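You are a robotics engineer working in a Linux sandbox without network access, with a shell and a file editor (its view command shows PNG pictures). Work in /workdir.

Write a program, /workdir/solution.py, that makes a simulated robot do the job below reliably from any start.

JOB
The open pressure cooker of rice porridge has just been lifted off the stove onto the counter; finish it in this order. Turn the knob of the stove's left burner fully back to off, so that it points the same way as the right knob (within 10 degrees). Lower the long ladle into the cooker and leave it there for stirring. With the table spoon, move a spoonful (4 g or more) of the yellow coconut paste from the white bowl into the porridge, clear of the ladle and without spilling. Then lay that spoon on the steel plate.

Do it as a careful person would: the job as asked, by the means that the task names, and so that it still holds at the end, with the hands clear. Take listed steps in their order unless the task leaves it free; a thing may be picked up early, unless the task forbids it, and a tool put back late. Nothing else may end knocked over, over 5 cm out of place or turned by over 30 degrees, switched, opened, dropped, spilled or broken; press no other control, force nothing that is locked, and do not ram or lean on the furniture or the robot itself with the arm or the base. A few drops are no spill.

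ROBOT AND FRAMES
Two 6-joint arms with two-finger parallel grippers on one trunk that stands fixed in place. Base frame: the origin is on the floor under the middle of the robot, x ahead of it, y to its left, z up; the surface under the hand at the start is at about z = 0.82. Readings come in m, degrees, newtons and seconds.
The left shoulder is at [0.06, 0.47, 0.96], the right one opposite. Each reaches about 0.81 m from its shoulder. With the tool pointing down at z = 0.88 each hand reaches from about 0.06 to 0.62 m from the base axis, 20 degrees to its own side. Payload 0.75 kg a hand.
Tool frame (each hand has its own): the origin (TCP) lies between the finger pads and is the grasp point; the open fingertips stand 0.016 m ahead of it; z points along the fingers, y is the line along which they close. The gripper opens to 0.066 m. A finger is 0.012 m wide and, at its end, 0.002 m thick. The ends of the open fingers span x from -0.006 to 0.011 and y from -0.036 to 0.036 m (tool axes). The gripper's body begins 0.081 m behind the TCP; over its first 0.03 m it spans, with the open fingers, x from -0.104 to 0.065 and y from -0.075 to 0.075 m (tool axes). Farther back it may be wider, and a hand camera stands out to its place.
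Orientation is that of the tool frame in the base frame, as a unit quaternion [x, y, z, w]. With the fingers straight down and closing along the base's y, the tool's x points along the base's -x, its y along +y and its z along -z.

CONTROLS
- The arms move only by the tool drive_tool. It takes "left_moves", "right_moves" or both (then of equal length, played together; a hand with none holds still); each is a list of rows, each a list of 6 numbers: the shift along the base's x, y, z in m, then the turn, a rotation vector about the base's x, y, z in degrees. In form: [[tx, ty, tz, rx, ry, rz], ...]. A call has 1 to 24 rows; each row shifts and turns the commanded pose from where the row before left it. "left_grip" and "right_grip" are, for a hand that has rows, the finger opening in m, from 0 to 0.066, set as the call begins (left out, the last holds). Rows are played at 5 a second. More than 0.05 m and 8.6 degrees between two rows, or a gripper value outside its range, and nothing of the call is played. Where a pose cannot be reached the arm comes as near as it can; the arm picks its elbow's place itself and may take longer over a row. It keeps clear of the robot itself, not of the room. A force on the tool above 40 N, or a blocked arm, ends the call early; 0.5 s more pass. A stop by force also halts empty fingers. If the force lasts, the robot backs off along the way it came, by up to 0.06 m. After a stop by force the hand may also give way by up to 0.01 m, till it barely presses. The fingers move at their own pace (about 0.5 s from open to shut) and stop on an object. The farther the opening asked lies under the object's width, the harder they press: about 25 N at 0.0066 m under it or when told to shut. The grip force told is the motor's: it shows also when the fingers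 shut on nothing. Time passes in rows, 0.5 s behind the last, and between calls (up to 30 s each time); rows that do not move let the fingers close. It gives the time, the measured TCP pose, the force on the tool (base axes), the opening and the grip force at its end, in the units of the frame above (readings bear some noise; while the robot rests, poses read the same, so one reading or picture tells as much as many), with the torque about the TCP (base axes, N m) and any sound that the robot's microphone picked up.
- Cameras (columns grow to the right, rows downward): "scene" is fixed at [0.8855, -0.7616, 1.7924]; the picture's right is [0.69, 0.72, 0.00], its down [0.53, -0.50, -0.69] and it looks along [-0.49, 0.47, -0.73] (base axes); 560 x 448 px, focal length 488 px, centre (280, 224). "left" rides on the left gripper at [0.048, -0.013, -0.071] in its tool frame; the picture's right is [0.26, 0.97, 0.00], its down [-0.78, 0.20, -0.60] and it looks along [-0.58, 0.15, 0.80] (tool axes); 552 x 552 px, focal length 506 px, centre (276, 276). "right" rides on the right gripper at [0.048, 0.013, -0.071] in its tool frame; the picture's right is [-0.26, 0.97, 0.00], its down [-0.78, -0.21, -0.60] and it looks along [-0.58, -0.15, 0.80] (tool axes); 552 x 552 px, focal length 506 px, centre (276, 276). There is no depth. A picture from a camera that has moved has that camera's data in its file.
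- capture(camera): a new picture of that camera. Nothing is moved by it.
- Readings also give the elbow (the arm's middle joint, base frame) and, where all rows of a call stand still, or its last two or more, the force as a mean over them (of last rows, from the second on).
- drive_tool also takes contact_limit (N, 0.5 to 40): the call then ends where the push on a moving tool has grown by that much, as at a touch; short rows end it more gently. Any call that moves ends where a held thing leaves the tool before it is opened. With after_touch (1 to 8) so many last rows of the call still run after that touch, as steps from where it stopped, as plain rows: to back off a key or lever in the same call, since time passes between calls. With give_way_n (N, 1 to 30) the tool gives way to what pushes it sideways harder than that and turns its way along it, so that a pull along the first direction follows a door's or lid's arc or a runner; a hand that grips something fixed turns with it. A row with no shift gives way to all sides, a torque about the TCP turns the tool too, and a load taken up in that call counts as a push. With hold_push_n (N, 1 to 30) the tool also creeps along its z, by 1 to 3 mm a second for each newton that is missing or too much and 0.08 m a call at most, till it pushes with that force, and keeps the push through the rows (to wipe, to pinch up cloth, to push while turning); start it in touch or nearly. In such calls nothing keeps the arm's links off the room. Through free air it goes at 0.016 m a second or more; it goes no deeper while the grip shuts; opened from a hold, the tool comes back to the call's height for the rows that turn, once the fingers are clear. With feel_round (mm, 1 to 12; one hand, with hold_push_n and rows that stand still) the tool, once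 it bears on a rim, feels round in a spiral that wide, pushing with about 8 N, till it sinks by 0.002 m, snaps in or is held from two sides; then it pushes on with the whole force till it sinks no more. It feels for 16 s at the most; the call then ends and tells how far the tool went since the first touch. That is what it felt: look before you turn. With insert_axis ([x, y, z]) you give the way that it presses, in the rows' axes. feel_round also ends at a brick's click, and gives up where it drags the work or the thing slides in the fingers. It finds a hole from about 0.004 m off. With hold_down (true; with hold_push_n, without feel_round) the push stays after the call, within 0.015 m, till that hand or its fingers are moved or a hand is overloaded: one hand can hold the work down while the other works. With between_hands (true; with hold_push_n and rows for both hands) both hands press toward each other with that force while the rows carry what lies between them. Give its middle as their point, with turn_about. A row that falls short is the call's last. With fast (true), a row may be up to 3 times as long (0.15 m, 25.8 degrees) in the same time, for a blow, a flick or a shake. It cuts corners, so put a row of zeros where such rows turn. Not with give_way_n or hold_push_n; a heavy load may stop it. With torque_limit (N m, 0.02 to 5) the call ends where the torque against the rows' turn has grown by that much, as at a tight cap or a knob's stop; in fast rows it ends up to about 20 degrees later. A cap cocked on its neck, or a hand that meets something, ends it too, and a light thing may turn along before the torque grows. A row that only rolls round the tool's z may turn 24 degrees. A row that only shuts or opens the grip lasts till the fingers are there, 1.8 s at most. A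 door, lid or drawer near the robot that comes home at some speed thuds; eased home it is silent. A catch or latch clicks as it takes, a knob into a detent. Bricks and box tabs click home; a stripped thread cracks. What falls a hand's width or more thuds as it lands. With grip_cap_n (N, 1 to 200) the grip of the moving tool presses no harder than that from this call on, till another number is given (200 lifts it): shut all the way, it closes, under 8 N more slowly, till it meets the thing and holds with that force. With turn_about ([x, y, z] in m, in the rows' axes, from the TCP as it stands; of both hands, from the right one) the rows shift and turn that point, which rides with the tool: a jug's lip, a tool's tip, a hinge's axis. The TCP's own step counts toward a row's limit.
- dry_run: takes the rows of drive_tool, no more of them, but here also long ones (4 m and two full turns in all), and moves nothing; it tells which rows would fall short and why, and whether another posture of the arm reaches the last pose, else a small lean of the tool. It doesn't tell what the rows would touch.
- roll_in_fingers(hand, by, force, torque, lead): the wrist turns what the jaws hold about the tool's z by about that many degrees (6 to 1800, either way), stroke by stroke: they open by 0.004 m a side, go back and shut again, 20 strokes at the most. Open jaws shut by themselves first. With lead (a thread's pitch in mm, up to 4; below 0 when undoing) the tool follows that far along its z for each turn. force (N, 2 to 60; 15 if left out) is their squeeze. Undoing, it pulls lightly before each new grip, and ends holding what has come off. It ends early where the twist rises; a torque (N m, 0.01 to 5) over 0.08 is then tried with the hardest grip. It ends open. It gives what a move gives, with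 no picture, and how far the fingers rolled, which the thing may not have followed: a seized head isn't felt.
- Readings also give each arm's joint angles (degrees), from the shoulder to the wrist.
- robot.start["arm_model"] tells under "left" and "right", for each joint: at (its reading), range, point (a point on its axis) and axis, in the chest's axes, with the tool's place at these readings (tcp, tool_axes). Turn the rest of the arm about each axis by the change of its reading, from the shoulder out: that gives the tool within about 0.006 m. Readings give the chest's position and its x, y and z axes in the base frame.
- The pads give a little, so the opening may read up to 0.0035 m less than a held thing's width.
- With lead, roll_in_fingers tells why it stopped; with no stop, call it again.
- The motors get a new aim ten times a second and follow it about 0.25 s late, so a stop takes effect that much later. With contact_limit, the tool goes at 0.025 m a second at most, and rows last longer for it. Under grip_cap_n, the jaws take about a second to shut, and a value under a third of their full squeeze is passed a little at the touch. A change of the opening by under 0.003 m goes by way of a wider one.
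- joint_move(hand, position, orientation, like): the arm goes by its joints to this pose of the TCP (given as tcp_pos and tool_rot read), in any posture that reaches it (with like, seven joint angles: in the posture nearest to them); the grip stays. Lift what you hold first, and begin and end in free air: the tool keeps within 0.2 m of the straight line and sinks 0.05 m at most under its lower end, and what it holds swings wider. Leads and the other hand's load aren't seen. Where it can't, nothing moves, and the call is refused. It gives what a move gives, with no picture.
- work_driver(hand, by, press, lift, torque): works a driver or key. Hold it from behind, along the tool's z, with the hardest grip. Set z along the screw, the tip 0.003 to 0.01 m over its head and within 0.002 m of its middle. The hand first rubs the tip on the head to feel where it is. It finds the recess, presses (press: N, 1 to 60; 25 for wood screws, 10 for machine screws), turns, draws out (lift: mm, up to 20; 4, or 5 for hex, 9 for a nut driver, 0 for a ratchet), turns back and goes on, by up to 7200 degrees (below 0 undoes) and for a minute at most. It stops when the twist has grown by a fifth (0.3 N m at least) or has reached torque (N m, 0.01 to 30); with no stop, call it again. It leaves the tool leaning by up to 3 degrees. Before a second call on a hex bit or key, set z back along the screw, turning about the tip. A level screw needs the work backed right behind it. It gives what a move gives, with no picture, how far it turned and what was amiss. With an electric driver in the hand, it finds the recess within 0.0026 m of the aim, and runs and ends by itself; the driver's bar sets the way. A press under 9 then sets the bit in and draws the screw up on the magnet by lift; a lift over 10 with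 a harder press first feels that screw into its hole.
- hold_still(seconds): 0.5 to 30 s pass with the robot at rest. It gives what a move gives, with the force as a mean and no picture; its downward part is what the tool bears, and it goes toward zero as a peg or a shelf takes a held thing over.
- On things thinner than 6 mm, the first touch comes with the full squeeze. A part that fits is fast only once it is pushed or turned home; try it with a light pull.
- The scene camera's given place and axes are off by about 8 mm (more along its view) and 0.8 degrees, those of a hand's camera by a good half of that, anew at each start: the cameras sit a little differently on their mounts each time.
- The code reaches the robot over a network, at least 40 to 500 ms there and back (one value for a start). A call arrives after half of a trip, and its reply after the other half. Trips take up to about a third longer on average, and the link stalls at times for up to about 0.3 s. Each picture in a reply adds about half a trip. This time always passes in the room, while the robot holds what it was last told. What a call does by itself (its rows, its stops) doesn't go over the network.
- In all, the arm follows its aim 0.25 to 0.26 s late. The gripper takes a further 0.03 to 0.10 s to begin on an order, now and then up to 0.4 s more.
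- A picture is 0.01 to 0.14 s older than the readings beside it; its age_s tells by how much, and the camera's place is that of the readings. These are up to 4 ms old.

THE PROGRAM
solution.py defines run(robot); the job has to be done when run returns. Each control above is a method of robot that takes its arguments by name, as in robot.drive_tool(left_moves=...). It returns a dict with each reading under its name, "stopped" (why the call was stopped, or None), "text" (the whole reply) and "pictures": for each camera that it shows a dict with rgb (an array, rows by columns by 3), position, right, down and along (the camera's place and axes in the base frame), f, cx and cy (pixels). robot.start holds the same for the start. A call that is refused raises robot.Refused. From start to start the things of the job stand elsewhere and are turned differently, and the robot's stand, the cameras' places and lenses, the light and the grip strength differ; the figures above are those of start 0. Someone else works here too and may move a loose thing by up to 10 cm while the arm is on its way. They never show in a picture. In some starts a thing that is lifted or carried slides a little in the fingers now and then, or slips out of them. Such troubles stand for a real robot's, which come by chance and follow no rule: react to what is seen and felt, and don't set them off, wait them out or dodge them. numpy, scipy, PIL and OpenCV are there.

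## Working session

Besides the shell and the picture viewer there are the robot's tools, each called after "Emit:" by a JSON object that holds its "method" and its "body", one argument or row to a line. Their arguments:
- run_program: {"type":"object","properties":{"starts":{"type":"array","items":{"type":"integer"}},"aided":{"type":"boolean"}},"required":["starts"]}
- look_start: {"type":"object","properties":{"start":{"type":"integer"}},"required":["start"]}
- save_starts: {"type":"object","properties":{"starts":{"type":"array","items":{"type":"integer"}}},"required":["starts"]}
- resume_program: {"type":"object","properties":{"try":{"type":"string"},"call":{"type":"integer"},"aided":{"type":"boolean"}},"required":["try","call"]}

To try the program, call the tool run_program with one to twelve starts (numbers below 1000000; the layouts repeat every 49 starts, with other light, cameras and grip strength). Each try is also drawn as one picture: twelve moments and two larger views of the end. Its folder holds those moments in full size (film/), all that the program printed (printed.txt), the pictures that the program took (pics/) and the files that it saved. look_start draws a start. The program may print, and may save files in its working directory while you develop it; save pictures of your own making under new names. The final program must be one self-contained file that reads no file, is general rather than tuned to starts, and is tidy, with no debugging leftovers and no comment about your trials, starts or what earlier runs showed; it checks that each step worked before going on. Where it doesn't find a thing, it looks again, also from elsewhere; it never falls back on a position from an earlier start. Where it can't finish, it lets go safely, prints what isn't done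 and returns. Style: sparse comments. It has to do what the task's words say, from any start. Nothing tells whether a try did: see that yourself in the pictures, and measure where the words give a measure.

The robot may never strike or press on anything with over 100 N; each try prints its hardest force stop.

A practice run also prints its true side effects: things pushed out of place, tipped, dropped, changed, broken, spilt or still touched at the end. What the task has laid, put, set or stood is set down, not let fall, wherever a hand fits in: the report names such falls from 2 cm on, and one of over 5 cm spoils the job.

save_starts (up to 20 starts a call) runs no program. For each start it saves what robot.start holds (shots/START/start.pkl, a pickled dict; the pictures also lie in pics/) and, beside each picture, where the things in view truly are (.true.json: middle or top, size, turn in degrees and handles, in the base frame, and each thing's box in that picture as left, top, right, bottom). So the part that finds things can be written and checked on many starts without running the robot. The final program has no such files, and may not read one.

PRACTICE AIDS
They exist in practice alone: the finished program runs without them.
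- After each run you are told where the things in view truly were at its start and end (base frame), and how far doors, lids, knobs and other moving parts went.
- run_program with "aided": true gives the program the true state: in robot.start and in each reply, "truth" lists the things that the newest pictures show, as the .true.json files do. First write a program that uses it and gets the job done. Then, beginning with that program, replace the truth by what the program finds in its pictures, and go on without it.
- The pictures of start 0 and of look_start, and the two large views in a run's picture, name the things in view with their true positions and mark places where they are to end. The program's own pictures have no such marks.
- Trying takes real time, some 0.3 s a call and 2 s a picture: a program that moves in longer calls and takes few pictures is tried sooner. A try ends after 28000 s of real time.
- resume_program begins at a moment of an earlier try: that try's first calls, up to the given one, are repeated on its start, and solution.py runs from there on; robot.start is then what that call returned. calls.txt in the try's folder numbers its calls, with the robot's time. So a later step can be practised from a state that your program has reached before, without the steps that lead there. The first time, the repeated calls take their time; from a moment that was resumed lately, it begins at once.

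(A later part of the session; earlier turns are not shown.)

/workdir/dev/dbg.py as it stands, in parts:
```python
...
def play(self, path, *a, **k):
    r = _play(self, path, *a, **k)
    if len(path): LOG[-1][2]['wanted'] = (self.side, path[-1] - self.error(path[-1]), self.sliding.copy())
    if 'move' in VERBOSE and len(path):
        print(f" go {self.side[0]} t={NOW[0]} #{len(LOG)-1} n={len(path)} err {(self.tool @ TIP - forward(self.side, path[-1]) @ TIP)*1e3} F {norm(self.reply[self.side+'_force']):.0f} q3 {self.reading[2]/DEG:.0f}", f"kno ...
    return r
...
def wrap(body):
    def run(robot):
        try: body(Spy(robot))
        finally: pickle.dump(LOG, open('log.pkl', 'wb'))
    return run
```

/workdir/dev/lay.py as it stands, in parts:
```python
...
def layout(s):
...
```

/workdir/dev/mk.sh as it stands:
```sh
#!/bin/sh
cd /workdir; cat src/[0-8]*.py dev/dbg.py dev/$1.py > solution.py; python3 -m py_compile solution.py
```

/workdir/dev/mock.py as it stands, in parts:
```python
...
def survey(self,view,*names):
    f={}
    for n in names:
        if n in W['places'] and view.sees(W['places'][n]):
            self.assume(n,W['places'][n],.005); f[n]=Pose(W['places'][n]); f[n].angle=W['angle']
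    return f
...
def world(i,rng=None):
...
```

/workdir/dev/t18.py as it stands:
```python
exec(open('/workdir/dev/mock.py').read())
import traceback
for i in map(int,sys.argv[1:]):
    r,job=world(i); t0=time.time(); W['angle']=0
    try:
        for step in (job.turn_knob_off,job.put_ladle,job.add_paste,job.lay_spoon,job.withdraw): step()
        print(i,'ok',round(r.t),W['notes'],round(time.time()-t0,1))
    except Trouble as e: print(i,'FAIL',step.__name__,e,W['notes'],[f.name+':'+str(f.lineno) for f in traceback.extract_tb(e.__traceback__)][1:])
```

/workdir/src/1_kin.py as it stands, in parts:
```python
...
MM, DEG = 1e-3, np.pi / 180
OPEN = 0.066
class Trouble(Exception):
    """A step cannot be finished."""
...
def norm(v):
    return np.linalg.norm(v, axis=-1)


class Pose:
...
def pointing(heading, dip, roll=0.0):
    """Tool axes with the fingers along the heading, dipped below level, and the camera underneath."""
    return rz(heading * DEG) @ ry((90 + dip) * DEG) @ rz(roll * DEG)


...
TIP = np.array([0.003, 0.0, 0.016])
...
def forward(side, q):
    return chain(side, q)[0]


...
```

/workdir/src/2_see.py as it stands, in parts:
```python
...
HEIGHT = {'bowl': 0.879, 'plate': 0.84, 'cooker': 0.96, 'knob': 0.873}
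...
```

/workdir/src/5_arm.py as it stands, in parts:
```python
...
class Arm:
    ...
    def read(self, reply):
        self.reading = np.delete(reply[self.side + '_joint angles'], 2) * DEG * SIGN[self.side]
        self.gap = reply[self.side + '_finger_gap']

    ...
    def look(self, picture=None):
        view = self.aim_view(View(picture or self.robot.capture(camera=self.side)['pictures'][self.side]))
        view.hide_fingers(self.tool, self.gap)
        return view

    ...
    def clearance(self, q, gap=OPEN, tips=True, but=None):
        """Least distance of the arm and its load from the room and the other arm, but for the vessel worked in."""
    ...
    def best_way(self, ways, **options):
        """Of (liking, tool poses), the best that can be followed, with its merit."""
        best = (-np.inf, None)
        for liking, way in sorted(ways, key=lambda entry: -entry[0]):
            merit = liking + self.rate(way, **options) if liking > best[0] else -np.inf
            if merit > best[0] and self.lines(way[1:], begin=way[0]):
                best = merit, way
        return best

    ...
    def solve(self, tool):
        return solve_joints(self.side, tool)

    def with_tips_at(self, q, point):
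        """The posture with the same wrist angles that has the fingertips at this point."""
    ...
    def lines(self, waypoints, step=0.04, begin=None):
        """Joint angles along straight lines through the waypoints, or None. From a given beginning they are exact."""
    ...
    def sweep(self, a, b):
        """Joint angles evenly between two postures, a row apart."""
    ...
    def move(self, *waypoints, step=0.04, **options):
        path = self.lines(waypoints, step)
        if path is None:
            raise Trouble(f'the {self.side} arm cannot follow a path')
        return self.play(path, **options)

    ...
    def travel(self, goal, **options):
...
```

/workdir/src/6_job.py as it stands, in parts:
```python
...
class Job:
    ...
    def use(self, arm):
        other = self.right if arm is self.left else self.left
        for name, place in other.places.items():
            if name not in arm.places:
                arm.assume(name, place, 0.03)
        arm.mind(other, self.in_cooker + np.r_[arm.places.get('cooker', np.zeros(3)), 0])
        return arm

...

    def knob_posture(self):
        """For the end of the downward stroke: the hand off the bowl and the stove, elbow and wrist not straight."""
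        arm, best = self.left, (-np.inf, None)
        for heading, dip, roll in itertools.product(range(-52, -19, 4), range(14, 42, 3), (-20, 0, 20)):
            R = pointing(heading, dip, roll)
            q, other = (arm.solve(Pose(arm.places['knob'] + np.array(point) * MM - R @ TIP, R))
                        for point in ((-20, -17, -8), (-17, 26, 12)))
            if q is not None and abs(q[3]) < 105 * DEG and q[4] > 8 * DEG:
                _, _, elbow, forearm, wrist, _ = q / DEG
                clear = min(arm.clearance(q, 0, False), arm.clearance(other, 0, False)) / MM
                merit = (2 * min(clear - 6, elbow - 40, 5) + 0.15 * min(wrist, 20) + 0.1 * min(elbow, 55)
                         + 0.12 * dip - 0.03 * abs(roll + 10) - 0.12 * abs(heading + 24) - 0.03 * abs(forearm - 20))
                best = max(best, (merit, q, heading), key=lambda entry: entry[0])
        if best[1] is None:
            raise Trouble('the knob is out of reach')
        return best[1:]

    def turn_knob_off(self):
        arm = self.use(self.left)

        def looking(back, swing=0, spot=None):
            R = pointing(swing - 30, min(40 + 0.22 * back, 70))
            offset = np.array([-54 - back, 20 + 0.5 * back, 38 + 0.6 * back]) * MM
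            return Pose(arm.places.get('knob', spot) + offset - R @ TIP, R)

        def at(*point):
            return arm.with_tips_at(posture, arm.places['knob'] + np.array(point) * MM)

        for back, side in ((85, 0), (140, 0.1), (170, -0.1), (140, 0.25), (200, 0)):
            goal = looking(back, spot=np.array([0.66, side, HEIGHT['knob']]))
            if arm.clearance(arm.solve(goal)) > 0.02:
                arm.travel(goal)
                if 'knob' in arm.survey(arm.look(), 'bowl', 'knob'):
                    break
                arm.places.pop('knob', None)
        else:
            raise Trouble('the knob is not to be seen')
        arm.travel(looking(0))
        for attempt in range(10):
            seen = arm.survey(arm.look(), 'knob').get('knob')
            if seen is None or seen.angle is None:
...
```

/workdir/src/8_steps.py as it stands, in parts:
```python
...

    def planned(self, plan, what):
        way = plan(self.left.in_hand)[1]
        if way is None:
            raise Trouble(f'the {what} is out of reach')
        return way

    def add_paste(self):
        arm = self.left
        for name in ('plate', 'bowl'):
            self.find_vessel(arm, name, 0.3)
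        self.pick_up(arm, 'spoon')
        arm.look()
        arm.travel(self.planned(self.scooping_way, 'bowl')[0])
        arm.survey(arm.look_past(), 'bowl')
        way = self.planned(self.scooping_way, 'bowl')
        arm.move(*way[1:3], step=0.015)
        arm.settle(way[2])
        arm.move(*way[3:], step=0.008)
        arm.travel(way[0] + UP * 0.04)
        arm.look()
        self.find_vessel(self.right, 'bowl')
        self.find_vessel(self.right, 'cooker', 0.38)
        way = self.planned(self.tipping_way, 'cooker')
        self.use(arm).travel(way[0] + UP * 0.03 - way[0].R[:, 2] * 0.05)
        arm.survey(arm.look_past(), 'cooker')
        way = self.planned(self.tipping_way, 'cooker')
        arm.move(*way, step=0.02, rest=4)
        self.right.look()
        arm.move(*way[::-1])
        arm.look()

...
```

```bash
cd /workdir/dev; cat mock.py; cat > t24.py <<'E'
exec(open('/workdir/dev/mock.py').read())
for i in range(40):
    l=layout(i); r,job=world(i); arm=job.left
    arm.places={'knob':l['knob'],'bowl':np.r_[l['bowl'],HEIGHT['bowl']],'cooker':np.r_[l['cooker'],.96]}
    try:
        q,h=job.knob_posture(); t=forward('left',q)
        print(i,'knob y %.3f'%l['knob'][1],'bowl',l['bowl'],'cooker',l['cooker'],'q',(q/DEG).round(),'head',h,'dip',round(np.degrees(np.arcsin(-t.R[2,2]))),'clear',round(arm.clearance(q,0,False)*1e3,1))
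    except Trouble as e: print(i,e)
E
python3 t24.py
```

```text
exec(open('/workdir/dev/load.py').read())
S0=start(5)
find_mount=lambda pic,side,gap: MOUNT[side]
class Robot:
    Refused=ValueError
    def __init__(s,S): s.start=S; s.q={k:joints(S,k) for k in SIGN}; s.cmd={k:forward(k,s.q[k]) for k in SIGN}; s.gap={k:.066 for k in SIGN}; s.t=0; s.log=[]
    def drive_tool(s,**k):
        side='left' if 'left_moves' in k else 'right'; rows=k[side+'_moves']; s.t+=len(rows)*.2+.8
        if side+'_grip' in k:
            s.gap[side]=k[side+'_grip']
            if s.gap[side]==0: s.gap[side]=W.get('width',0)
        stop=None; arm=getattr(W['job'],side)
        for r in rows:
            s.cmd[side]=s.cmd[side].nudged(np.array(r)*[1,1,1,DEG,DEG,DEG]); q=solve_joints(side,s.cmd[side])
            if q is None: print('   unreachable row'); continue
            s.q[side]=q
            if W.get('loaded') and side=='left': W['tilt']=max(W['tilt'],np.degrees(np.arccos((s.cmd[side]@arm.in_hand).R[2,2])))
        return {side+'_joint angles':np.insert(s.q[side]/DEG*SIGN[side],2,0),side+'_finger_gap':s.gap[side],'stopped':stop,side+'_force':[0,0,0]}
trailing=lambda side,q,sl: np.zeros(6)
W={}
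class V:
    def __init__(s,arm): s.pose=arm.tool@arm.mount
    def sees(s,p): c=s.pose.inverse@p; return c[2]>0 and abs(c[0]/c[2])<.4 and abs(c[1]/c[2])<.6
Arm.look=Arm.look_past=lambda self,pic=None: V(self)
def survey(self,view,*names):
    f={}
    for n in names:
        if n in W['places'] and view.sees(W['places'][n]):
            self.assume(n,W['places'][n],.005); f[n]=Pose(W['places'][n]); f[n].angle=W['angle']
    return f
Arm.survey=survey
def touch(self,goal,beyond=7): self.move(goal,step=.004)
Arm.touch=touch
def sight(self,arm,view,name,near=None):
    W['width']=.022 if name=='ladle' else .009
    return W[name] if near or view.sees(W[name].p) else None
Job.sight=sight
_rel=Job.release
def release(self,arm): W[arm.held]=arm.tool@arm.in_hand; W['notes'].append('rel '+arm.held); _rel(self,arm)
Job.release=release
find_rim=lambda *a: None
def world(i,rng=None):
    l=layout(i); W.clear(); W.update(angle=90,tilt=0,notes=[])
    W['places']={'cooker':np.r_[l['cooker'],.96],'bowl':np.r_[l['bowl'],.879],'knob':l['knob'],'plate':np.r_[l['plate'],.84]}
    W['ladle']=lying(np.r_[l['ladle'][:2],COUNTER],l['ladle'][2]+180); W['spoon']=lying(np.r_[l['spoon'][:2],COUNTER],l['spoon'][2])
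    r=Robot(start(i)); job=Job(r); W['job']=job
    for a in (job.left,job.right):
        for n in ('cooker','bowl'): a.assume(n,W['places'][n],.01)
    job.left.assume('knob',l['knob'],.01)
    return r,job
0 knob y -0.030 bowl [0.49 0.04] cooker [ 0.51 -0.22] q [-37.  68.  36. -66.  15.  70.] head -52 dip 20 clear 0.3
1 knob y 0.020 bowl [0.49 0.17] cooker [ 0.48 -0.19] q [-41.  60.  46.  33.  21. -59.] head -28 dip 32 clear 32.7
2 knob y 0.020 bowl [0.49 0.1 ] cooker [ 0.44 -0.12] q [-41.  61.  41.  25.  26. -50.] head -28 dip 35 clear 8.2
3 knob y 0.020 bowl [0.49 0.11] cooker [ 0.44 -0.12] q [-40.  60.  43.  16.  23. -40.] head -32 dip 35 clear 9.8
4 knob y 0.020 bowl [0.47 0.09] cooker [ 0.51 -0.14] q [-36.  59.  47. -22.  18.  25.] head -44 dip 32 clear 13.0
5 knob y 0.020 bowl [0.47 0.13] cooker [ 0.44 -0.12] q [-41.  60.  46.  33.  21. -59.] head -28 dip 32 clear 31.6
6 knob y 0.020 bowl [0.45 0.12] cooker [ 0.44 -0.12] q [-41.  60.  46.  33.  21. -59.] head -28 dip 32 clear 31.6
7 knob y 0.070 bowl [0.48 0.16] cooker [ 0.44 -0.07] q [-38.  55.  50.  22.  29. -49.] head -24 dip 41 clear 25.5
8 knob y 0.020 bowl [0.49 0.12] cooker [ 0.44 -0.12] q [-41.  60.  46.  33.  21. -59.] head -28 dip 32 clear 16.8
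9 knob y 0.070 bowl [0.49 0.22] cooker [ 0.44 -0.07] q [-38.  55.  50.  22.  29. -49.] head -24 dip 41 clear 25.5
10 knob y 0.020 bowl [0.5  0.15] cooker [ 0.44 -0.12] q [-41.  60.  46.  33.  21. -59.] head -28 dip 32 clear 15.6
11 knob y 0.020 bowl [0.47 0.13] cooker [ 0.44 -0.12] q [-41.  60.  46.  33.  21. -59.] head -28 dip 32 clear 31.6
12 knob y 0.020 bowl [0.43 0.1 ] cooker [ 0.44 -0.12] q [-41.  60.  46.  33.  21. -59.] head -28 dip 32 clear 31.6
13 knob y 0.070 bowl [0.41 0.12] cooker [ 0.5  -0.11] q [-35.  54.  52.  -2.  25. -17.] head -36 dip 41 clear 13.3
14 knob y 0.020 bowl [0.49 0.15] cooker [ 0.44 -0.12] q [-41.  60.  46.  33.  21. -59.] head -28 dip 32 clear 26.0
15 knob y 0.020 bowl [0.47 0.13] cooker [ 0.44 -0.12] q [-41.  60.  46.  33.  21. -59.] head -28 dip 32 clear 31.6
16 knob y 0.070 bowl [0.47 0.18] cooker [ 0.44 -0.07] q [-38.  55.  50.  22.  29. -49.] head -24 dip 41 clear 25.5
17 knob y -0.030 bowl [0.5  0.07] cooker [ 0.44 -0.17] q [-37.  68.  36. -66.  15.  70.] head -52 dip 20 clear 6.8
18 knob y 0.020 bowl [0.47 0.13] cooker [ 0.44 -0.12] q [-41.  60.  46.  33.  21. -59.] head -28 dip 32 clear 31.6
19 knob y 0.020 bowl [0.48 0.11] cooker [ 0.44 -0.12] q [-41.  60.  46.  33.  21. -59.] head -28 dip 32 clear 21.7
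20 knob y 0.020 bowl [0.49 0.13] cooker [ 0.5  -0.16] q [-41.  60.  45.  33.  21. -39.] head -28 dip 32 clear 14.1
21 knob y 0.020 bowl [0.49 0.12] cooker [ 0.44 -0.12] q [-41.  60.  46.  33.  21. -59.] head -28 dip 32 clear 13.3
22 knob y 0.070 bowl [0.48 0.16] cooker [ 0.44 -0.07] q [-38.  55.  50.  22.  29. -49.] head -24 dip 41 clear 25.5
23 knob y 0.070 bowl [0.47 0.18] cooker [ 0.44 -0.07] q [-38.  55.  50.  22.  29. -49.] head -24 dip 41 clear 25.5
24 knob y 0.020 bowl [0.45 0.16] cooker [ 0.47 -0.11] q [-40.  59.  47.  23.  18. -46.] head -32 dip 32 clear 12.6
25 knob y 0.020 bowl [0.47 0.1 ] cooker [ 0.44 -0.12] q [-41.  60.  46.  33.  21. -59.] head -28 dip 32 clear 17.8
26 knob y 0.020 bowl [0.5  0.13] cooker [ 0.44 -0.12] q [-40.  59.  47.  23.  18. -46.] head -32 dip 32 clear 16.5
27 knob y 0.020 bowl [0.49 0.2 ] cooker [ 0.44 -0.12] q [-41.  60.  46.  33.  21. -59.] head -28 dip 32 clear 31.6
28 knob y 0.020 bowl [0.5  0.18] cooker [ 0.44 -0.12] q [-41.  60.  46.  33.  21. -59.] head -28 dip 32 clear 31.2
29 knob y 0.020 bowl [0.49 0.11] cooker [ 0.44 -0.12] q [-42.  61.  43.  40.  25. -67.] head -24 dip 32 clear 9.4
30 knob y 0.020 bowl [0.47 0.13] cooker [ 0.44 -0.12] q [-41.  60.  46.  33.  21. -59.] head -28 dip 32 clear 31.6
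31 knob y 0.020 bowl [0.5  0.06] cooker [ 0.5  -0.24] q [-37.  62.  37. -12.  30.  35.] head -44 dip 38 clear 3.4
32 knob y 0.020 bowl [0.5  0.15] cooker [ 0.44 -0.12] q [-41.  60.  46.  33.  21. -59.] head -28 dip 32 clear 14.6
33 knob y 0.020 bowl [0.47 0.13] cooker [ 0.44 -0.12] q [-41.  60.  46.  33.  21. -59.] head -28 dip 32 clear 31.6
34 knob y 0.020 bowl [0.49 0.1 ] cooker [ 0.44 -0.12] q [-42.  61.  43.  40.  25. -67.] head -24 dip 32 clear 12.4
35 knob y 0.020 bowl [0.49 0.11] cooker [ 0.44 -0.12] q [-41.  60.  46.  33.  21. -59.] head -28 dip 32 clear 18.5
36 knob y 0.020 bowl [0.48 0.11] cooker [ 0.44 -0.12] q [-41.  60.  46.  33.  21. -59.] head -28 dip 32 clear 19.2
37 knob y 0.020 bowl [0.5  0.11] cooker [ 0.44 -0.12] q [-40.  60.  43.  16.  23. -40.] head -32 dip 35 clear 10.3
38 knob y 0.020 bowl [0.47 0.12] cooker [ 0.44 -0.12] q [-41.  60.  46.  33.  21. -59.] head -28 dip 32 clear 30.5
39 knob y -0.030 bowl [0.47 0.04] cooker [ 0.5  -0.23] q [-38.  67.  41. -94.   9.  77.] head -48 dip 17 clear 8.4
```

```bash
cd /workdir/dev; cat > t25.py <<'E'
exec(open('/workdir/dev/mock.py').read())
for i in (0,17,39,31,2,4,29):
    l=layout(i); r,job=world(i)
    for arm in (job.left,job.right):
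        s=1 if arm is job.left else -1
        arm.places={'knob':l['knob'],'bowl':np.r_[l['bowl'],HEIGHT['bowl']],'cooker':np.r_[l['cooker'],.96]}
        out=[]
        for heading,dip,roll in itertools.product(range(0,60,4),range(10,56,3),(-180,-135,-90,-45,-20,0,20,45,90,135)):
            R=pointing(-s*heading,dip,roll)
            q,o=(arm.solve(Pose(arm.places['knob']+np.array(p)*MM-R@TIP,R)) for p in ((-20,-17,-8),(-17,26,12) if s>0 else (-20,0,-14)))
            if q is None or o is None or q[4]<8*DEG: continue
            c=min(arm.clearance(q,0,False),arm.clearance(o,0,False))*1e3
            out.append((min(c-6,q[2]/DEG-40),heading,dip,roll,round(c),(q/DEG).round()))
        out.sort(key=lambda e:-e[0])
        print(i,arm.side); [print('   ',o) for o in out[:3]]
        o=[x for x in out if abs(x[3])<=20][:2]; [print('  r0',x) for x in o]
E
python3 t25.py
```

```text
0 left
    (np.float64(-5.841099373528844), 40, 25, -45, 0, array([-41.,  67.,  34.,   4.,  13., -50.]))
    (np.float64(-6.272731753061045), 52, 22, 0, 1, array([-37.,  69.,  34., -54.,  17.,  58.]))
    (np.float64(-6.3005108000712156), 36, 25, -45, 2, array([-42.,  68.,  34.,  23.,  15., -70.]))
  r0 (np.float64(-6.272731753061045), 52, 22, 0, 1, array([-37.,  69.,  34., -54.,  17.,  58.]))
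  r0 (np.float64(-7.763095624151667), 52, 19, 0, -2, array([-37.,  68.,  37., -73.,  15.,  77.]))
0 right
    (np.float64(-13.17354560562844), 0, 25, 0, -7, array([ 47.,  63.,  43., -71.,  44.,  88.]))
    (np.float64(-13.434034661952179), 0, 22, 0, -7, array([ 47.,  63.,  45., -77.,  44.,  94.]))
    (np.float64(-13.76309562415145), 0, 19, 0, -8, array([ 47.,  63.,  47., -83.,  44., 100.]))
  r0 (np.float64(-13.17354560562844), 0, 25, 0, -7, array([ 47.,  63.,  43., -71.,  44.,  88.]))
  r0 (np.float64(-13.434034661952179), 0, 22, 0, -7, array([ 47.,  63.,  45., -77.,  44.,  94.]))
17 left
    (np.float64(-2.1206560396571987), 44, 22, -45, 7, array([-40.,  67.,  38., -28.,   8., -16.]))
    (np.float64(-3.6572293083240197), 48, 22, -45, 7, array([-38.,  68.,  36., -47.,  12.,   5.]))
    (np.float64(-4.984638959183144), 52, 19, 0, 1, array([-37.,  68.,  37., -73.,  15.,  77.]))
  r0 (np.float64(-4.984638959183144), 52, 19, 0, 1, array([-37.,  68.,  37., -73.,  15.,  77.]))
  r0 (np.float64(-6.272731753061045), 52, 22, 0, 0, array([-37.,  69.,  34., -54.,  17.,  58.]))
17 right
    (np.float64(1.435325134474624), 52, 43, 0, 8, array([ 31.,  58.,  41.,  25.,  38., -35.]))
    (np.float64(1.3309789452920597), 52, 43, 45, 8, array([31., 59., 41., 25., 38., 10.]))
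    (np.float64(1.260987798904651), 52, 43, 20, 8, array([ 31.,  59.,  41.,  25.,  38., -15.]))
  r0 (np.float64(1.435325134474624), 52, 43, 0, 8, array([ 31.,  58.,  41.,  25.,  38., -35.]))
  r0 (np.float64(1.260987798904651), 52, 43, 20, 8, array([ 31.,  59.,  41.,  25.,  38., -15.]))
39 left
    (np.float64(-0.012838450792038714), 48, 16, -20, 6, array([ -38.,   67.,   42., -104.,   10.,   87.]))
    (np.float64(-0.062192452062835635), 52, 13, -20, 6, array([ -37.,   68.,   41., -111.,   16.,   95.]))
    (np.float64(-0.626843485521384), 48, 19, -45, 7, array([-38.,  67.,  39., -73.,  10.,  31.]))
  r0 (np.float64(-0.012838450792038714), 48, 16, -20, 6, array([ -38.,   67.,   42., -104.,   10.,   87.]))
  r0 (np.float64(-0.062192452062835635), 52, 13, -20, 6, array([ -37.,   68.,   41., -111.,   16.,   95.]))
39 right
    (np.float64(-1.4100695169923005), 0, 25, 0, 5, array([ 47.,  63.,  43., -71.,  44.,  88.]))
    (np.float64(-2.5647535584037655), 0, 19, 20, 3, array([ 47.,  63.,  47., -83.,  44., 120.]))
    (np.float64(-2.8840032873469563), 0, 28, 20, 3, array([ 46.,  63.,  41., -64.,  45., 102.]))
  r0 (np.float64(-1.4100695169923005), 0, 25, 0, 5, array([ 47.,  63.,  43., -71.,  44.,  88.]))
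  r0 (np.float64(-2.5647535584037655), 0, 19, 20, 3, array([ 47.,  63.,  47., -83.,  44., 120.]))
31 left
    (np.float64(1.547660118081538), 56, 31, 0, 8, array([-33.,  62.,  42., -47.,  28.,  56.]))
    (np.float64(0.2907418946827054), 56, 28, 0, 6, array([-32.,  61.,  45., -58.,  25.,  67.]))
    (np.float64(-0.5273177041631598), 56, 34, -180, 7, array([ -33.,   63.,   39.,  -40.,   31., -130.]))
  r0 (np.float64(1.547660118081538), 56, 31, 0, 8, array([-33.,  62.,  42., -47.,  28.,  56.]))
  r0 (np.float64(0.2907418946827054), 56, 28, 0, 6, array([-32.,  61.,  45., -58.,  25.,  67.]))
31 right
    (np.float64(-8.926135003957393), 20, 31, 90, -3, array([ 44.,  63.,  40., -47.,  28., 146.]))
    (np.float64(-9.032728429420713), 20, 28, 0, -3, array([ 44.,  63.,  42., -56.,  26.,  65.]))
    (np.float64(-10.744193646363914), 20, 25, 0, -5, array([ 45.,  62.,  45., -67.,  24.,  76.]))
  r0 (np.float64(-9.032728429420713), 20, 28, 0, -3, array([ 44.,  63.,  42., -56.,  26.,  65.]))
  r0 (np.float64(-10.744193646363914), 20, 25, 0, -5, array([ 45.,  62.,  45., -67.,  24.,  76.]))
2 left
    (np.float64(5.16355069044382), 40, 34, -45, 14, array([-37.,  59.,  45.,  -7.,  20., -37.]))
    (np.float64(4.320605370193761), 44, 34, -45, 12, array([-36.,  60.,  44., -18.,  21., -23.]))
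    (np.float64(2.8457729498701134), 40, 31, -45, 9, array([-37.,  58.,  49., -10.,  14., -34.]))
  r0 (np.float64(2.2826698384718114), 48, 34, 20, 8, array([-35.,  60.,  43., -27.,  24.,  52.]))
  r0 (np.float64(2.0132060624557013), 56, 25, 0, 8, array([-32.,  61.,  48., -70.,  23.,  79.]))
2 right
    (np.float64(-22.720687563661155), 56, 34, -90, -17, array([  34.,   64.,   36.,   37.,   31., -136.]))
    (np.float64(-22.73834614672764), 48, 37, -90, -17, array([  36.,   63.,   37.,   20.,   30., -114.]))
    (np.float64(-22.800456703187177), 44, 37, 45, -17, array([37., 63., 36., 12., 29., 30.]))
  r0 (np.float64(-25.018370112793193), 52, 34, 20, -19, array([ 34.,  63.,  37.,  32.,  29., -19.]))
  r0 (np.float64(-25.250686185769844), 40, 37, 20, -19, array([38., 62., 37.,  4., 28., 16.]))
4 left
    (np.float64(10.290421386817954), 48, 28, 0, 18, array([-35.,  59.,  50., -50.,  15.,  55.]))
    (np.float64(9.734935113607824), 44, 28, -45, 16, array([-36.,  58.,  52., -40.,  11.,  -2.]))
    (np.float64(9.58491025878636), 48, 28, -45, 16, array([-35.,  59.,  50., -51.,  15.,  11.]))
  r0 (np.float64(10.290421386817954), 48, 28, 0, 18, array([-35.,  59.,  50., -50.,  15.,  55.]))
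  r0 (np.float64(8.207937394494252), 52, 28, 0, 16, array([-34.,  60.,  48., -56.,  20.,  63.]))
4 right
    (np.float64(-34.83723173077763), 16, 13, -20, -29, array([  47.,   65.,   48., -104.,   31.,   94.]))
    (np.float64(-34.83723173077785), 16, 13, 20, -29, array([  46.,   64.,   49., -105.,   31.,  134.]))
    (np.float64(-35.01351684575354), 16, 13, 0, -29, array([  47.,   65.,   49., -104.,   31.,  114.]))
  r0 (np.float64(-34.83723173077763), 16, 13, -20, -29, array([  47.,   65.,   48., -104.,   31.,   94.]))
  r0 (np.float64(-34.83723173077785), 16, 13, 20, -29, array([  46.,   64.,   49., -105.,   31.,  134.]))
29 left
    (np.float64(6.27585323011772), 40, 31, -45, 12, array([-37.,  58.,  49., -10.,  14., -34.]))
    (np.float64(5.3003972750996216), 44, 31, -45, 11, array([-36.,  59.,  48., -26.,  16., -16.]))
    (np.float64(5.16355069044382), 40, 34, -45, 13, array([-37.,  59.,  45.,  -7.,  20., -37.]))
  r0 (np.float64(2.8233101636407145), 32, 34, -20, 9, array([-40.,  60.,  44.,  18.,  21., -42.]))
  r0 (np.float64(2.7744205999971143), 28, 34, -20, 9, array([-41.,  60.,  43.,  28.,  24., -53.]))
29 right
    (np.float64(-22.720687563661155), 56, 34, -90, -17, array([  34.,   64.,   36.,   37.,   31., -136.]))
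    (np.float64(-22.73834614672764), 48, 37, -90, -17, array([  36.,   63.,   37.,   20.,   30., -114.]))
    (np.float64(-22.800456703187177), 44, 37, 45, -17, array([37., 63., 36., 12., 29., 30.]))
  r0 (np.float64(-25.018370112793193), 52, 34, 20, -19, array([ 34.,  63.,  37.,  32.,  29., -19.]))
  r0 (np.float64(-25.250686185769844), 40, 37, 20, -19, array([38., 62., 37.,  4., 28., 16.]))
```

```bash
cd /workdir; cp -r src dev/src_039; python3 - <<'E'
p='src/6_job.py'; s=open(p).read()
i=s.index("    def knob_posture(self):")
s=s[:i]+'''    def knob_posture(self):
        """Heading, dip and roll of the fingers that keep the hand off the bowl and the stove, and the elbow bent."""
        arm, best = self.left, (-np.inf, None)
        for angles in itertools.product(range(-56, -19, 4), range(14, 42, 3), (-45, -20, 0, 20)):
            (heading, dip, roll), R = angles, pointing(*angles)
            q, other = (arm.solve(Pose(arm.places['knob'] + np.array(point) * MM - R @ TIP, R))
                        for point in ((-20, -17, -8), (-17, 26, 12)))
            if q is not None and abs(q[3]) < 105 * DEG and q[4] > 8 * DEG:
                _, _, elbow, forearm, wrist, _ = q / DEG
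                clear = min(arm.clearance(q, 0, False), arm.clearance(other, 0, False)) / MM
                merit = (2 * min(clear - 6, elbow - 40, 5) + 0.15 * min(wrist, 20) + 0.1 * min(elbow, 55)
                         + 0.12 * dip - 0.03 * abs(roll + 10) - 0.12 * abs(heading + 24) - 0.03 * abs(forearm - 20))
                best = max(best, (merit, (q, angles)), key=lambda entry: entry[0])
        return best[1]

    def dial_view(self, heading, dip, roll, back=0.0):
        """A pose to read the dial from, with the wrist as nearly as in the strokes as there is room for."""
        views = []
        for steeper, farther in itertools.product((4, 8, 12, 17, 23, 30), back + np.array([0, 0.02, 0.04, 0.07, 0.11])):
            R = pointing(heading, max(dip, 22) + steeper, roll)
            views.append((-0.2 * steeper - 60 * farther,
                          [Pose(self.left.places['knob'] - R @ [-0.004 - 0.3 * farther, 0.01, 0.084 + farther], R)]))
        return self.planned(self.left.best_way(views), 'knob')[0]

    def planned(self, plan, what):
        if plan[1] is None:
            raise Trouble(f'the {what} is out of reach')
        return plan[1]

    def find_knob(self):
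        arm = self.use(self.left)
        for back, side in ((85, 0), (140, 0.1), (170, -0.1), (140, 0.25), (200, 0)):
            R = pointing(-30, min(40 + 0.22 * back, 70))
            tips = arm.places.get('knob', [0.66, side, HEIGHT['knob']]) + np.array([-54 - back, 20 + 0.5 * back, 38 + 0.6 * back]) * MM
            if arm.clearance(arm.solve(Pose(tips - R @ TIP, R))) > 0.02:
                arm.travel(Pose(tips - R @ TIP, R))
                if 'knob' in arm.survey(arm.look(), 'bowl', 'knob'):
                    return
                arm.places.pop('knob', None)
        raise Trouble('the knob is not to be seen')

    def turn_knob_off(self):
        arm = self.left
        self.find_knob()
        posture, angles = self.planned((0, self.knob_posture()), 'knob')
        arm.travel(self.dial_view(*angles))
        for attempt in range(10):
            seen = arm.survey(arm.look(), 'knob').get('knob')
            if seen is None or seen.angle is None:
                arm.travel(self.dial_view(angles[0] + (8, 16, 0)[attempt % 3], angles[1] + 6, 0, 0.015 + 0.008 * attempt))
                continue
            if abs(seen.angle) < 5:
                arm.move(arm.tool + [-0.04, 0.025, 0.045])
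                return
            # Shut fingers press the fin's right end down, then its left end over to upright.
            posture, angles = self.knob_posture() or (posture, angles)
            y, more = -12 + 8 * np.tan(max(angles[0], -50) * DEG), min(attempt, 4)
            down = [(-29, y + 2, 28), (-19, y, 18), (-19, y, 6), (-19, y, -6), (-20, y, -10 - more),
                    (-20, y, -10 - more), (-23, y, 12), (-29, y + 2, 32), (-30, 14, 33), (-29, 34, 32)]
            across = [(-26, 33, 29), (-20, 32, 18), (-17, 30, 9), (-16, 25, 8), (-16, 11, 11), (-21, -3 - more, 13),
                      (-22, -4 - more, 13), (-22, -4 - more, 13), (-34, 2, 20), (-44, 14, 36)]
            lead = down if seen.angle > 55 else [(-36, 33, 35)]
            path = [arm.with_tips_at(posture, arm.places['knob'] + np.array(point) * MM) for point in lead + across]
            arm.play(arm.sweep(arm.joints, path[0]) + path[1:], grip=0)
            for _ in range(3):
                if norm(arm.tool @ TIP - arm.places['knob']) < 0.045:
                    arm.move(arm.tool + [-0.018, 0.008, 0.018])
            arm.play(arm.sweep(arm.joints, arm.solve(self.dial_view(*angles))), grip=OPEN)
        raise Trouble('the knob does not come to OFF')
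'''
open(p,'w').write(s)
p='src/8_steps.py'; s=open(p).read()
a=s.index("    def planned(self, plan, what):"); b=s.index("    def add_paste")
s=s[:a]+s[b:]
import re
s=re.sub(r"self\.planned\(self\.(\w+), ",r"self.planned(self.\1(arm.in_hand), ",s)
open(p,'w').write(s)
E
cd dev; cat > t24.py <<'E'
exec(open('/workdir/dev/mock.py').read())
for i in (0,17,39,31,2,3,4,29,37,1,7,13,20,24):
    l=layout(i); r,job=world(i); arm=job.left
    arm.places={'knob':l['knob'],'bowl':np.r_[l['bowl'],HEIGHT['bowl']],'cooker':np.r_[l['cooker'],.96]}
    t0=time.time()
    q,a=job.knob_posture(); t1=time.time(); v=job.dial_view(*a); qv=arm.solve(v)
    print(i,'q',(q/DEG).round(),a,'clear',round(arm.clearance(q,0,False)*1e3,1),'view',(qv/DEG).round(),((v@TIP-l['knob'])*1e3).round(),'dip',round(np.degrees(np.arcsin(-v.R[2,2]))),round(arm.clearance(qv)*1e3), round(t1-t0,2),round(time.time()-t1,2))
E
python3 t24.py
```

```text
Traceback (most recent call last):
  File "/workdir/dev/t24.py", line 6, in <module>
    q,a=job.knob_posture(); t1=time.time(); v=job.dial_view(*a); qv=arm.solve(v)
                                              ~~~~~~~~~~~~~^^^^
  File "all", line 974, in dial_view
  File "all", line 978, in planned
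Trouble: the knob is out of reach
```

```bash
cd /workdir/dev; cat > t26.py <<'E'
exec(open('/workdir/dev/mock.py').read())
for i in (0,17,39):
    l=layout(i); r,job=world(i); arm=job.left
    arm.places={'knob':l['knob'],'bowl':np.r_[l['bowl'],HEIGHT['bowl']],'cooker':np.r_[l['cooker'],.96]}
    q,a=job.knob_posture(); print(i,a,(q/DEG).round())
    for dip in (20,24,28,32,36,42):
        row=[]
        for far in (0,.02,.04,.07):
            R=pointing(a[0],dip,a[2]); t=Pose(l['knob']-R@[-.004-.3*far,.01,.084+far],R); q=arm.solve(t)
            row.append('None' if q is None else f"{(q/DEG).round().astype(int)[2:5]} c{arm.clearance(q)*1e3:.0f}")
        print('   ',dip,row)
E
python3 t26.py
```

```text
0 (-40, 26, -45) [-41.  68.  33.   4.  15. -49.]
    20 ['None', 'None', 'None', 'None']
    24 ['None', 'None', 'None', 'None']
    28 ['[63 -2  7] c20', 'None', 'None', 'None']
    32 ['[57 -1 16] c25', '[65  1 13] c24', '[72  3 10] c29', '[81 10  7] c33']
    36 ['[50  0 25] c33', '[59  0 21] c35', '[66  2 19] c42', '[76  4 16] c43']
    42 ['[34  0 41] c37', '[46  0 36] c52', '[54  1 33] c56', '[65  2 30] c57']
17 (-44, 23, -45) [-40.  67.  37. -23.  10. -21.]
    20 ['[  70 -144   10] c1', '[  78 -153   13] c-2', '[  84 -159   15] c-8', '[  94 -164   19] c-5']
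    24 ['None', '[  74 -124    7] c3', '[  81 -141    8] c3', '[  91 -155   11] c10']
    28 ['[ 62 -36   9] c14', '[ 70 -50   7] c11', 'None', 'None']
    32 ['[ 57 -18  17] c23', '[ 65 -21  14] c23', '[ 72 -25  11] c29', '[ 82 -31   8] c34']
    36 ['[ 50 -11  25] c32', '[ 59 -12  22] c34', '[ 66 -13  19] c42', '[ 76 -14  17] c44']
    42 ['[34 -6 41] c34', '[46 -7 36] c50', '[55 -7 33] c59', '[65 -7 30] c58']
39 (-48, 17, -20) [-38.  67.  41. -94.   9.  77.]
    20 ['[  70 -125   14] c-3', '[  77 -134   17] c-2', '[  84 -141   19] c-0', '[  94 -146   23] c2']
    24 ['[ 67 -93  11] c7', '[  75 -109   12] c4', '[  81 -121   13] c7', '[  91 -132   16] c17']
    28 ['[ 63 -55  13] c14', '[ 71 -70  11] c17', '[ 78 -84  11] c21', '[  87 -102   12] c30']
    32 ['[ 57 -33  18] c24', '[ 66 -40  16] c30', '[ 73 -48  14] c35', '[ 83 -60  12] c45']
    36 ['[ 51 -21  26] c23', '[ 60 -25  23] c38', '[ 68 -28  20] c49', '[ 78 -34  18] c61']
    42 ['[ 36 -13  41] c21', '[ 48 -14  36] c37', '[ 57 -16  33] c53', '[ 67 -17  30] c78']
```

```bash
cd /workdir; python3 - <<'E'
p='src/5_arm.py'; s=open(p).read()
s=s.replace("if merit > best[0] and self.lines(way[1:], begin=way[0]):","if merit > best[0] and self.lines(way[1:], begin=way[0]) is not None:")
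open(p,'w').write(s)
p='src/6_job.py'; s=open(p).read()
s=s.replace("2 * min(clear - 6, elbow - 40, 5)","2 * min(clear - 6, 1.6 * (elbow - 40), 5)")
s=s.replace("(4, 8, 12, 17, 23, 30), back","(2, 4, 6, 9, 13, 20, 30), back").replace("-0.2 * steeper - 60 * farther","-0.5 * steeper - 80 * farther")
open(p,'w').write(s)
E
cd dev; python3 t24.py
```

```text
0 q [-37.  68.  36. -66.  15.  70.] (-52, 20, 0) clear 0.3 view [-34.  50.  58. -47.  21.  55.] [-46.  43.  29.] dip 31 14 0.06 0.0
17 q [-38.  67.  38. -63.  10.  21.] (-48, 20, -45) clear 4.8 view [-36.  49.  58. -35.  18.  -5.] [-47.  34.  37.] dip 31 29 0.06 0.0
39 q [-38.  67.  41. -94.   9.  77.] (-48, 17, -20) clear 8.4 view [-36.  49.  59. -37.  17.  22.] [-49.  37.  32.] dip 31 22 0.06 0.0
31 q [-32.  61.  44. -54.  26.  63.] (-56, 29, 0) clear 7.8 view [-27.  41.  73. -70.  26.  83.] [-54.  62.  34.] dip 31 22 0.15 0.0
2 q [-37.  60.  44.  -6.  22. -38.] (-40, 35, -45) clear 14.3 view [-36.  44.  63. -10.  20. -33.] [-48.  25.  43.] dip 37 35 0.15 0.0
3 q [-37.  60.  44.  -6.  22. -38.] (-40, 35, -45) clear 10.9 view [-36.  44.  63. -10.  20. -33.] [-48.  25.  43.] dip 37 32 0.15 0.0
4 q [-37.  60.  44.  -6.  22. -38.] (-40, 35, -45) clear 11.5 view [-36.  44.  63. -10.  20. -33.] [-48.  25.  43.] dip 37 38 0.15 0.0
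29 q [-40.  60.  43.  16.  23. -40.] (-32, 35, -20) clear 10.9 view [-39.  44.  64.  16.  20. -40.] [-54.  20.  38.] dip 37 31 0.13 0.0
37 q [-36.  59.  47. -23.  18. -19.] (-44, 32, -45) clear 11.5 view [-34.  43.  67. -31.  17.  -9.] [-48.  30.  40.] dip 34 27 0.14 0.0
1 q [-42.  61.  43.  40.  25. -67.] (-24, 32, -20) clear 29.4 view [-43.  45.  64.  44.  22. -73.] [-58.  13.  35.] dip 34 36 0.15 0.0
7 q [-38.  55.  50.  22.  29. -49.] (-24, 41, -20) clear 25.5 view [-38.  41.  64.  20.  30. -47.] [-52.  10.  44.] dip 43 34 0.13 0.0
13 q [-38.  54.  51.  22.  29. -74.] (-24, 41, -45) clear 13.7 view [-38.  42.  63.  19.  31. -71.] [-49.   9.  48.] dip 43 21 0.13 0.0
20 q [-42.  61.  43.  40.  25. -47.] (-24, 32, 0) clear 11.5 view [-43.  45.  65.  46.  22. -55.] [-59.  15.  32.] dip 34 17 0.15 0.0
24 q [-40.  59.  47.  23.  18. -46.] (-32, 32, -20) clear 12.6 view [-39.  46.  57.  11.  29. -34.] [-52.  18.  42.] dip 41 13 0.15 0.0
```

```bash
cd /workdir; cat > dev/x1.py <<'E'
def body(robot):
    job = Job(robot)
    try: job.turn_knob_off()
    except Trouble as e: print("TROUBLE", e)
    print([(r['t'], next((t.get('now') for t in r.get('truth', []) if t['name'] == 'left burner knob'), None)) for n, k, r in LOG if n == 'capture'][1:], NOW[0])
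run = wrap(body)
E
dev/mk.sh x1; cd dev; python3 t18.py 0 17
```

```text
0 ok 132 ['rel ladle', 'rel spoon', 'rel spoon'] 1.9
17 ok 114 ['rel ladle', 'rel spoon'] 1.1
```

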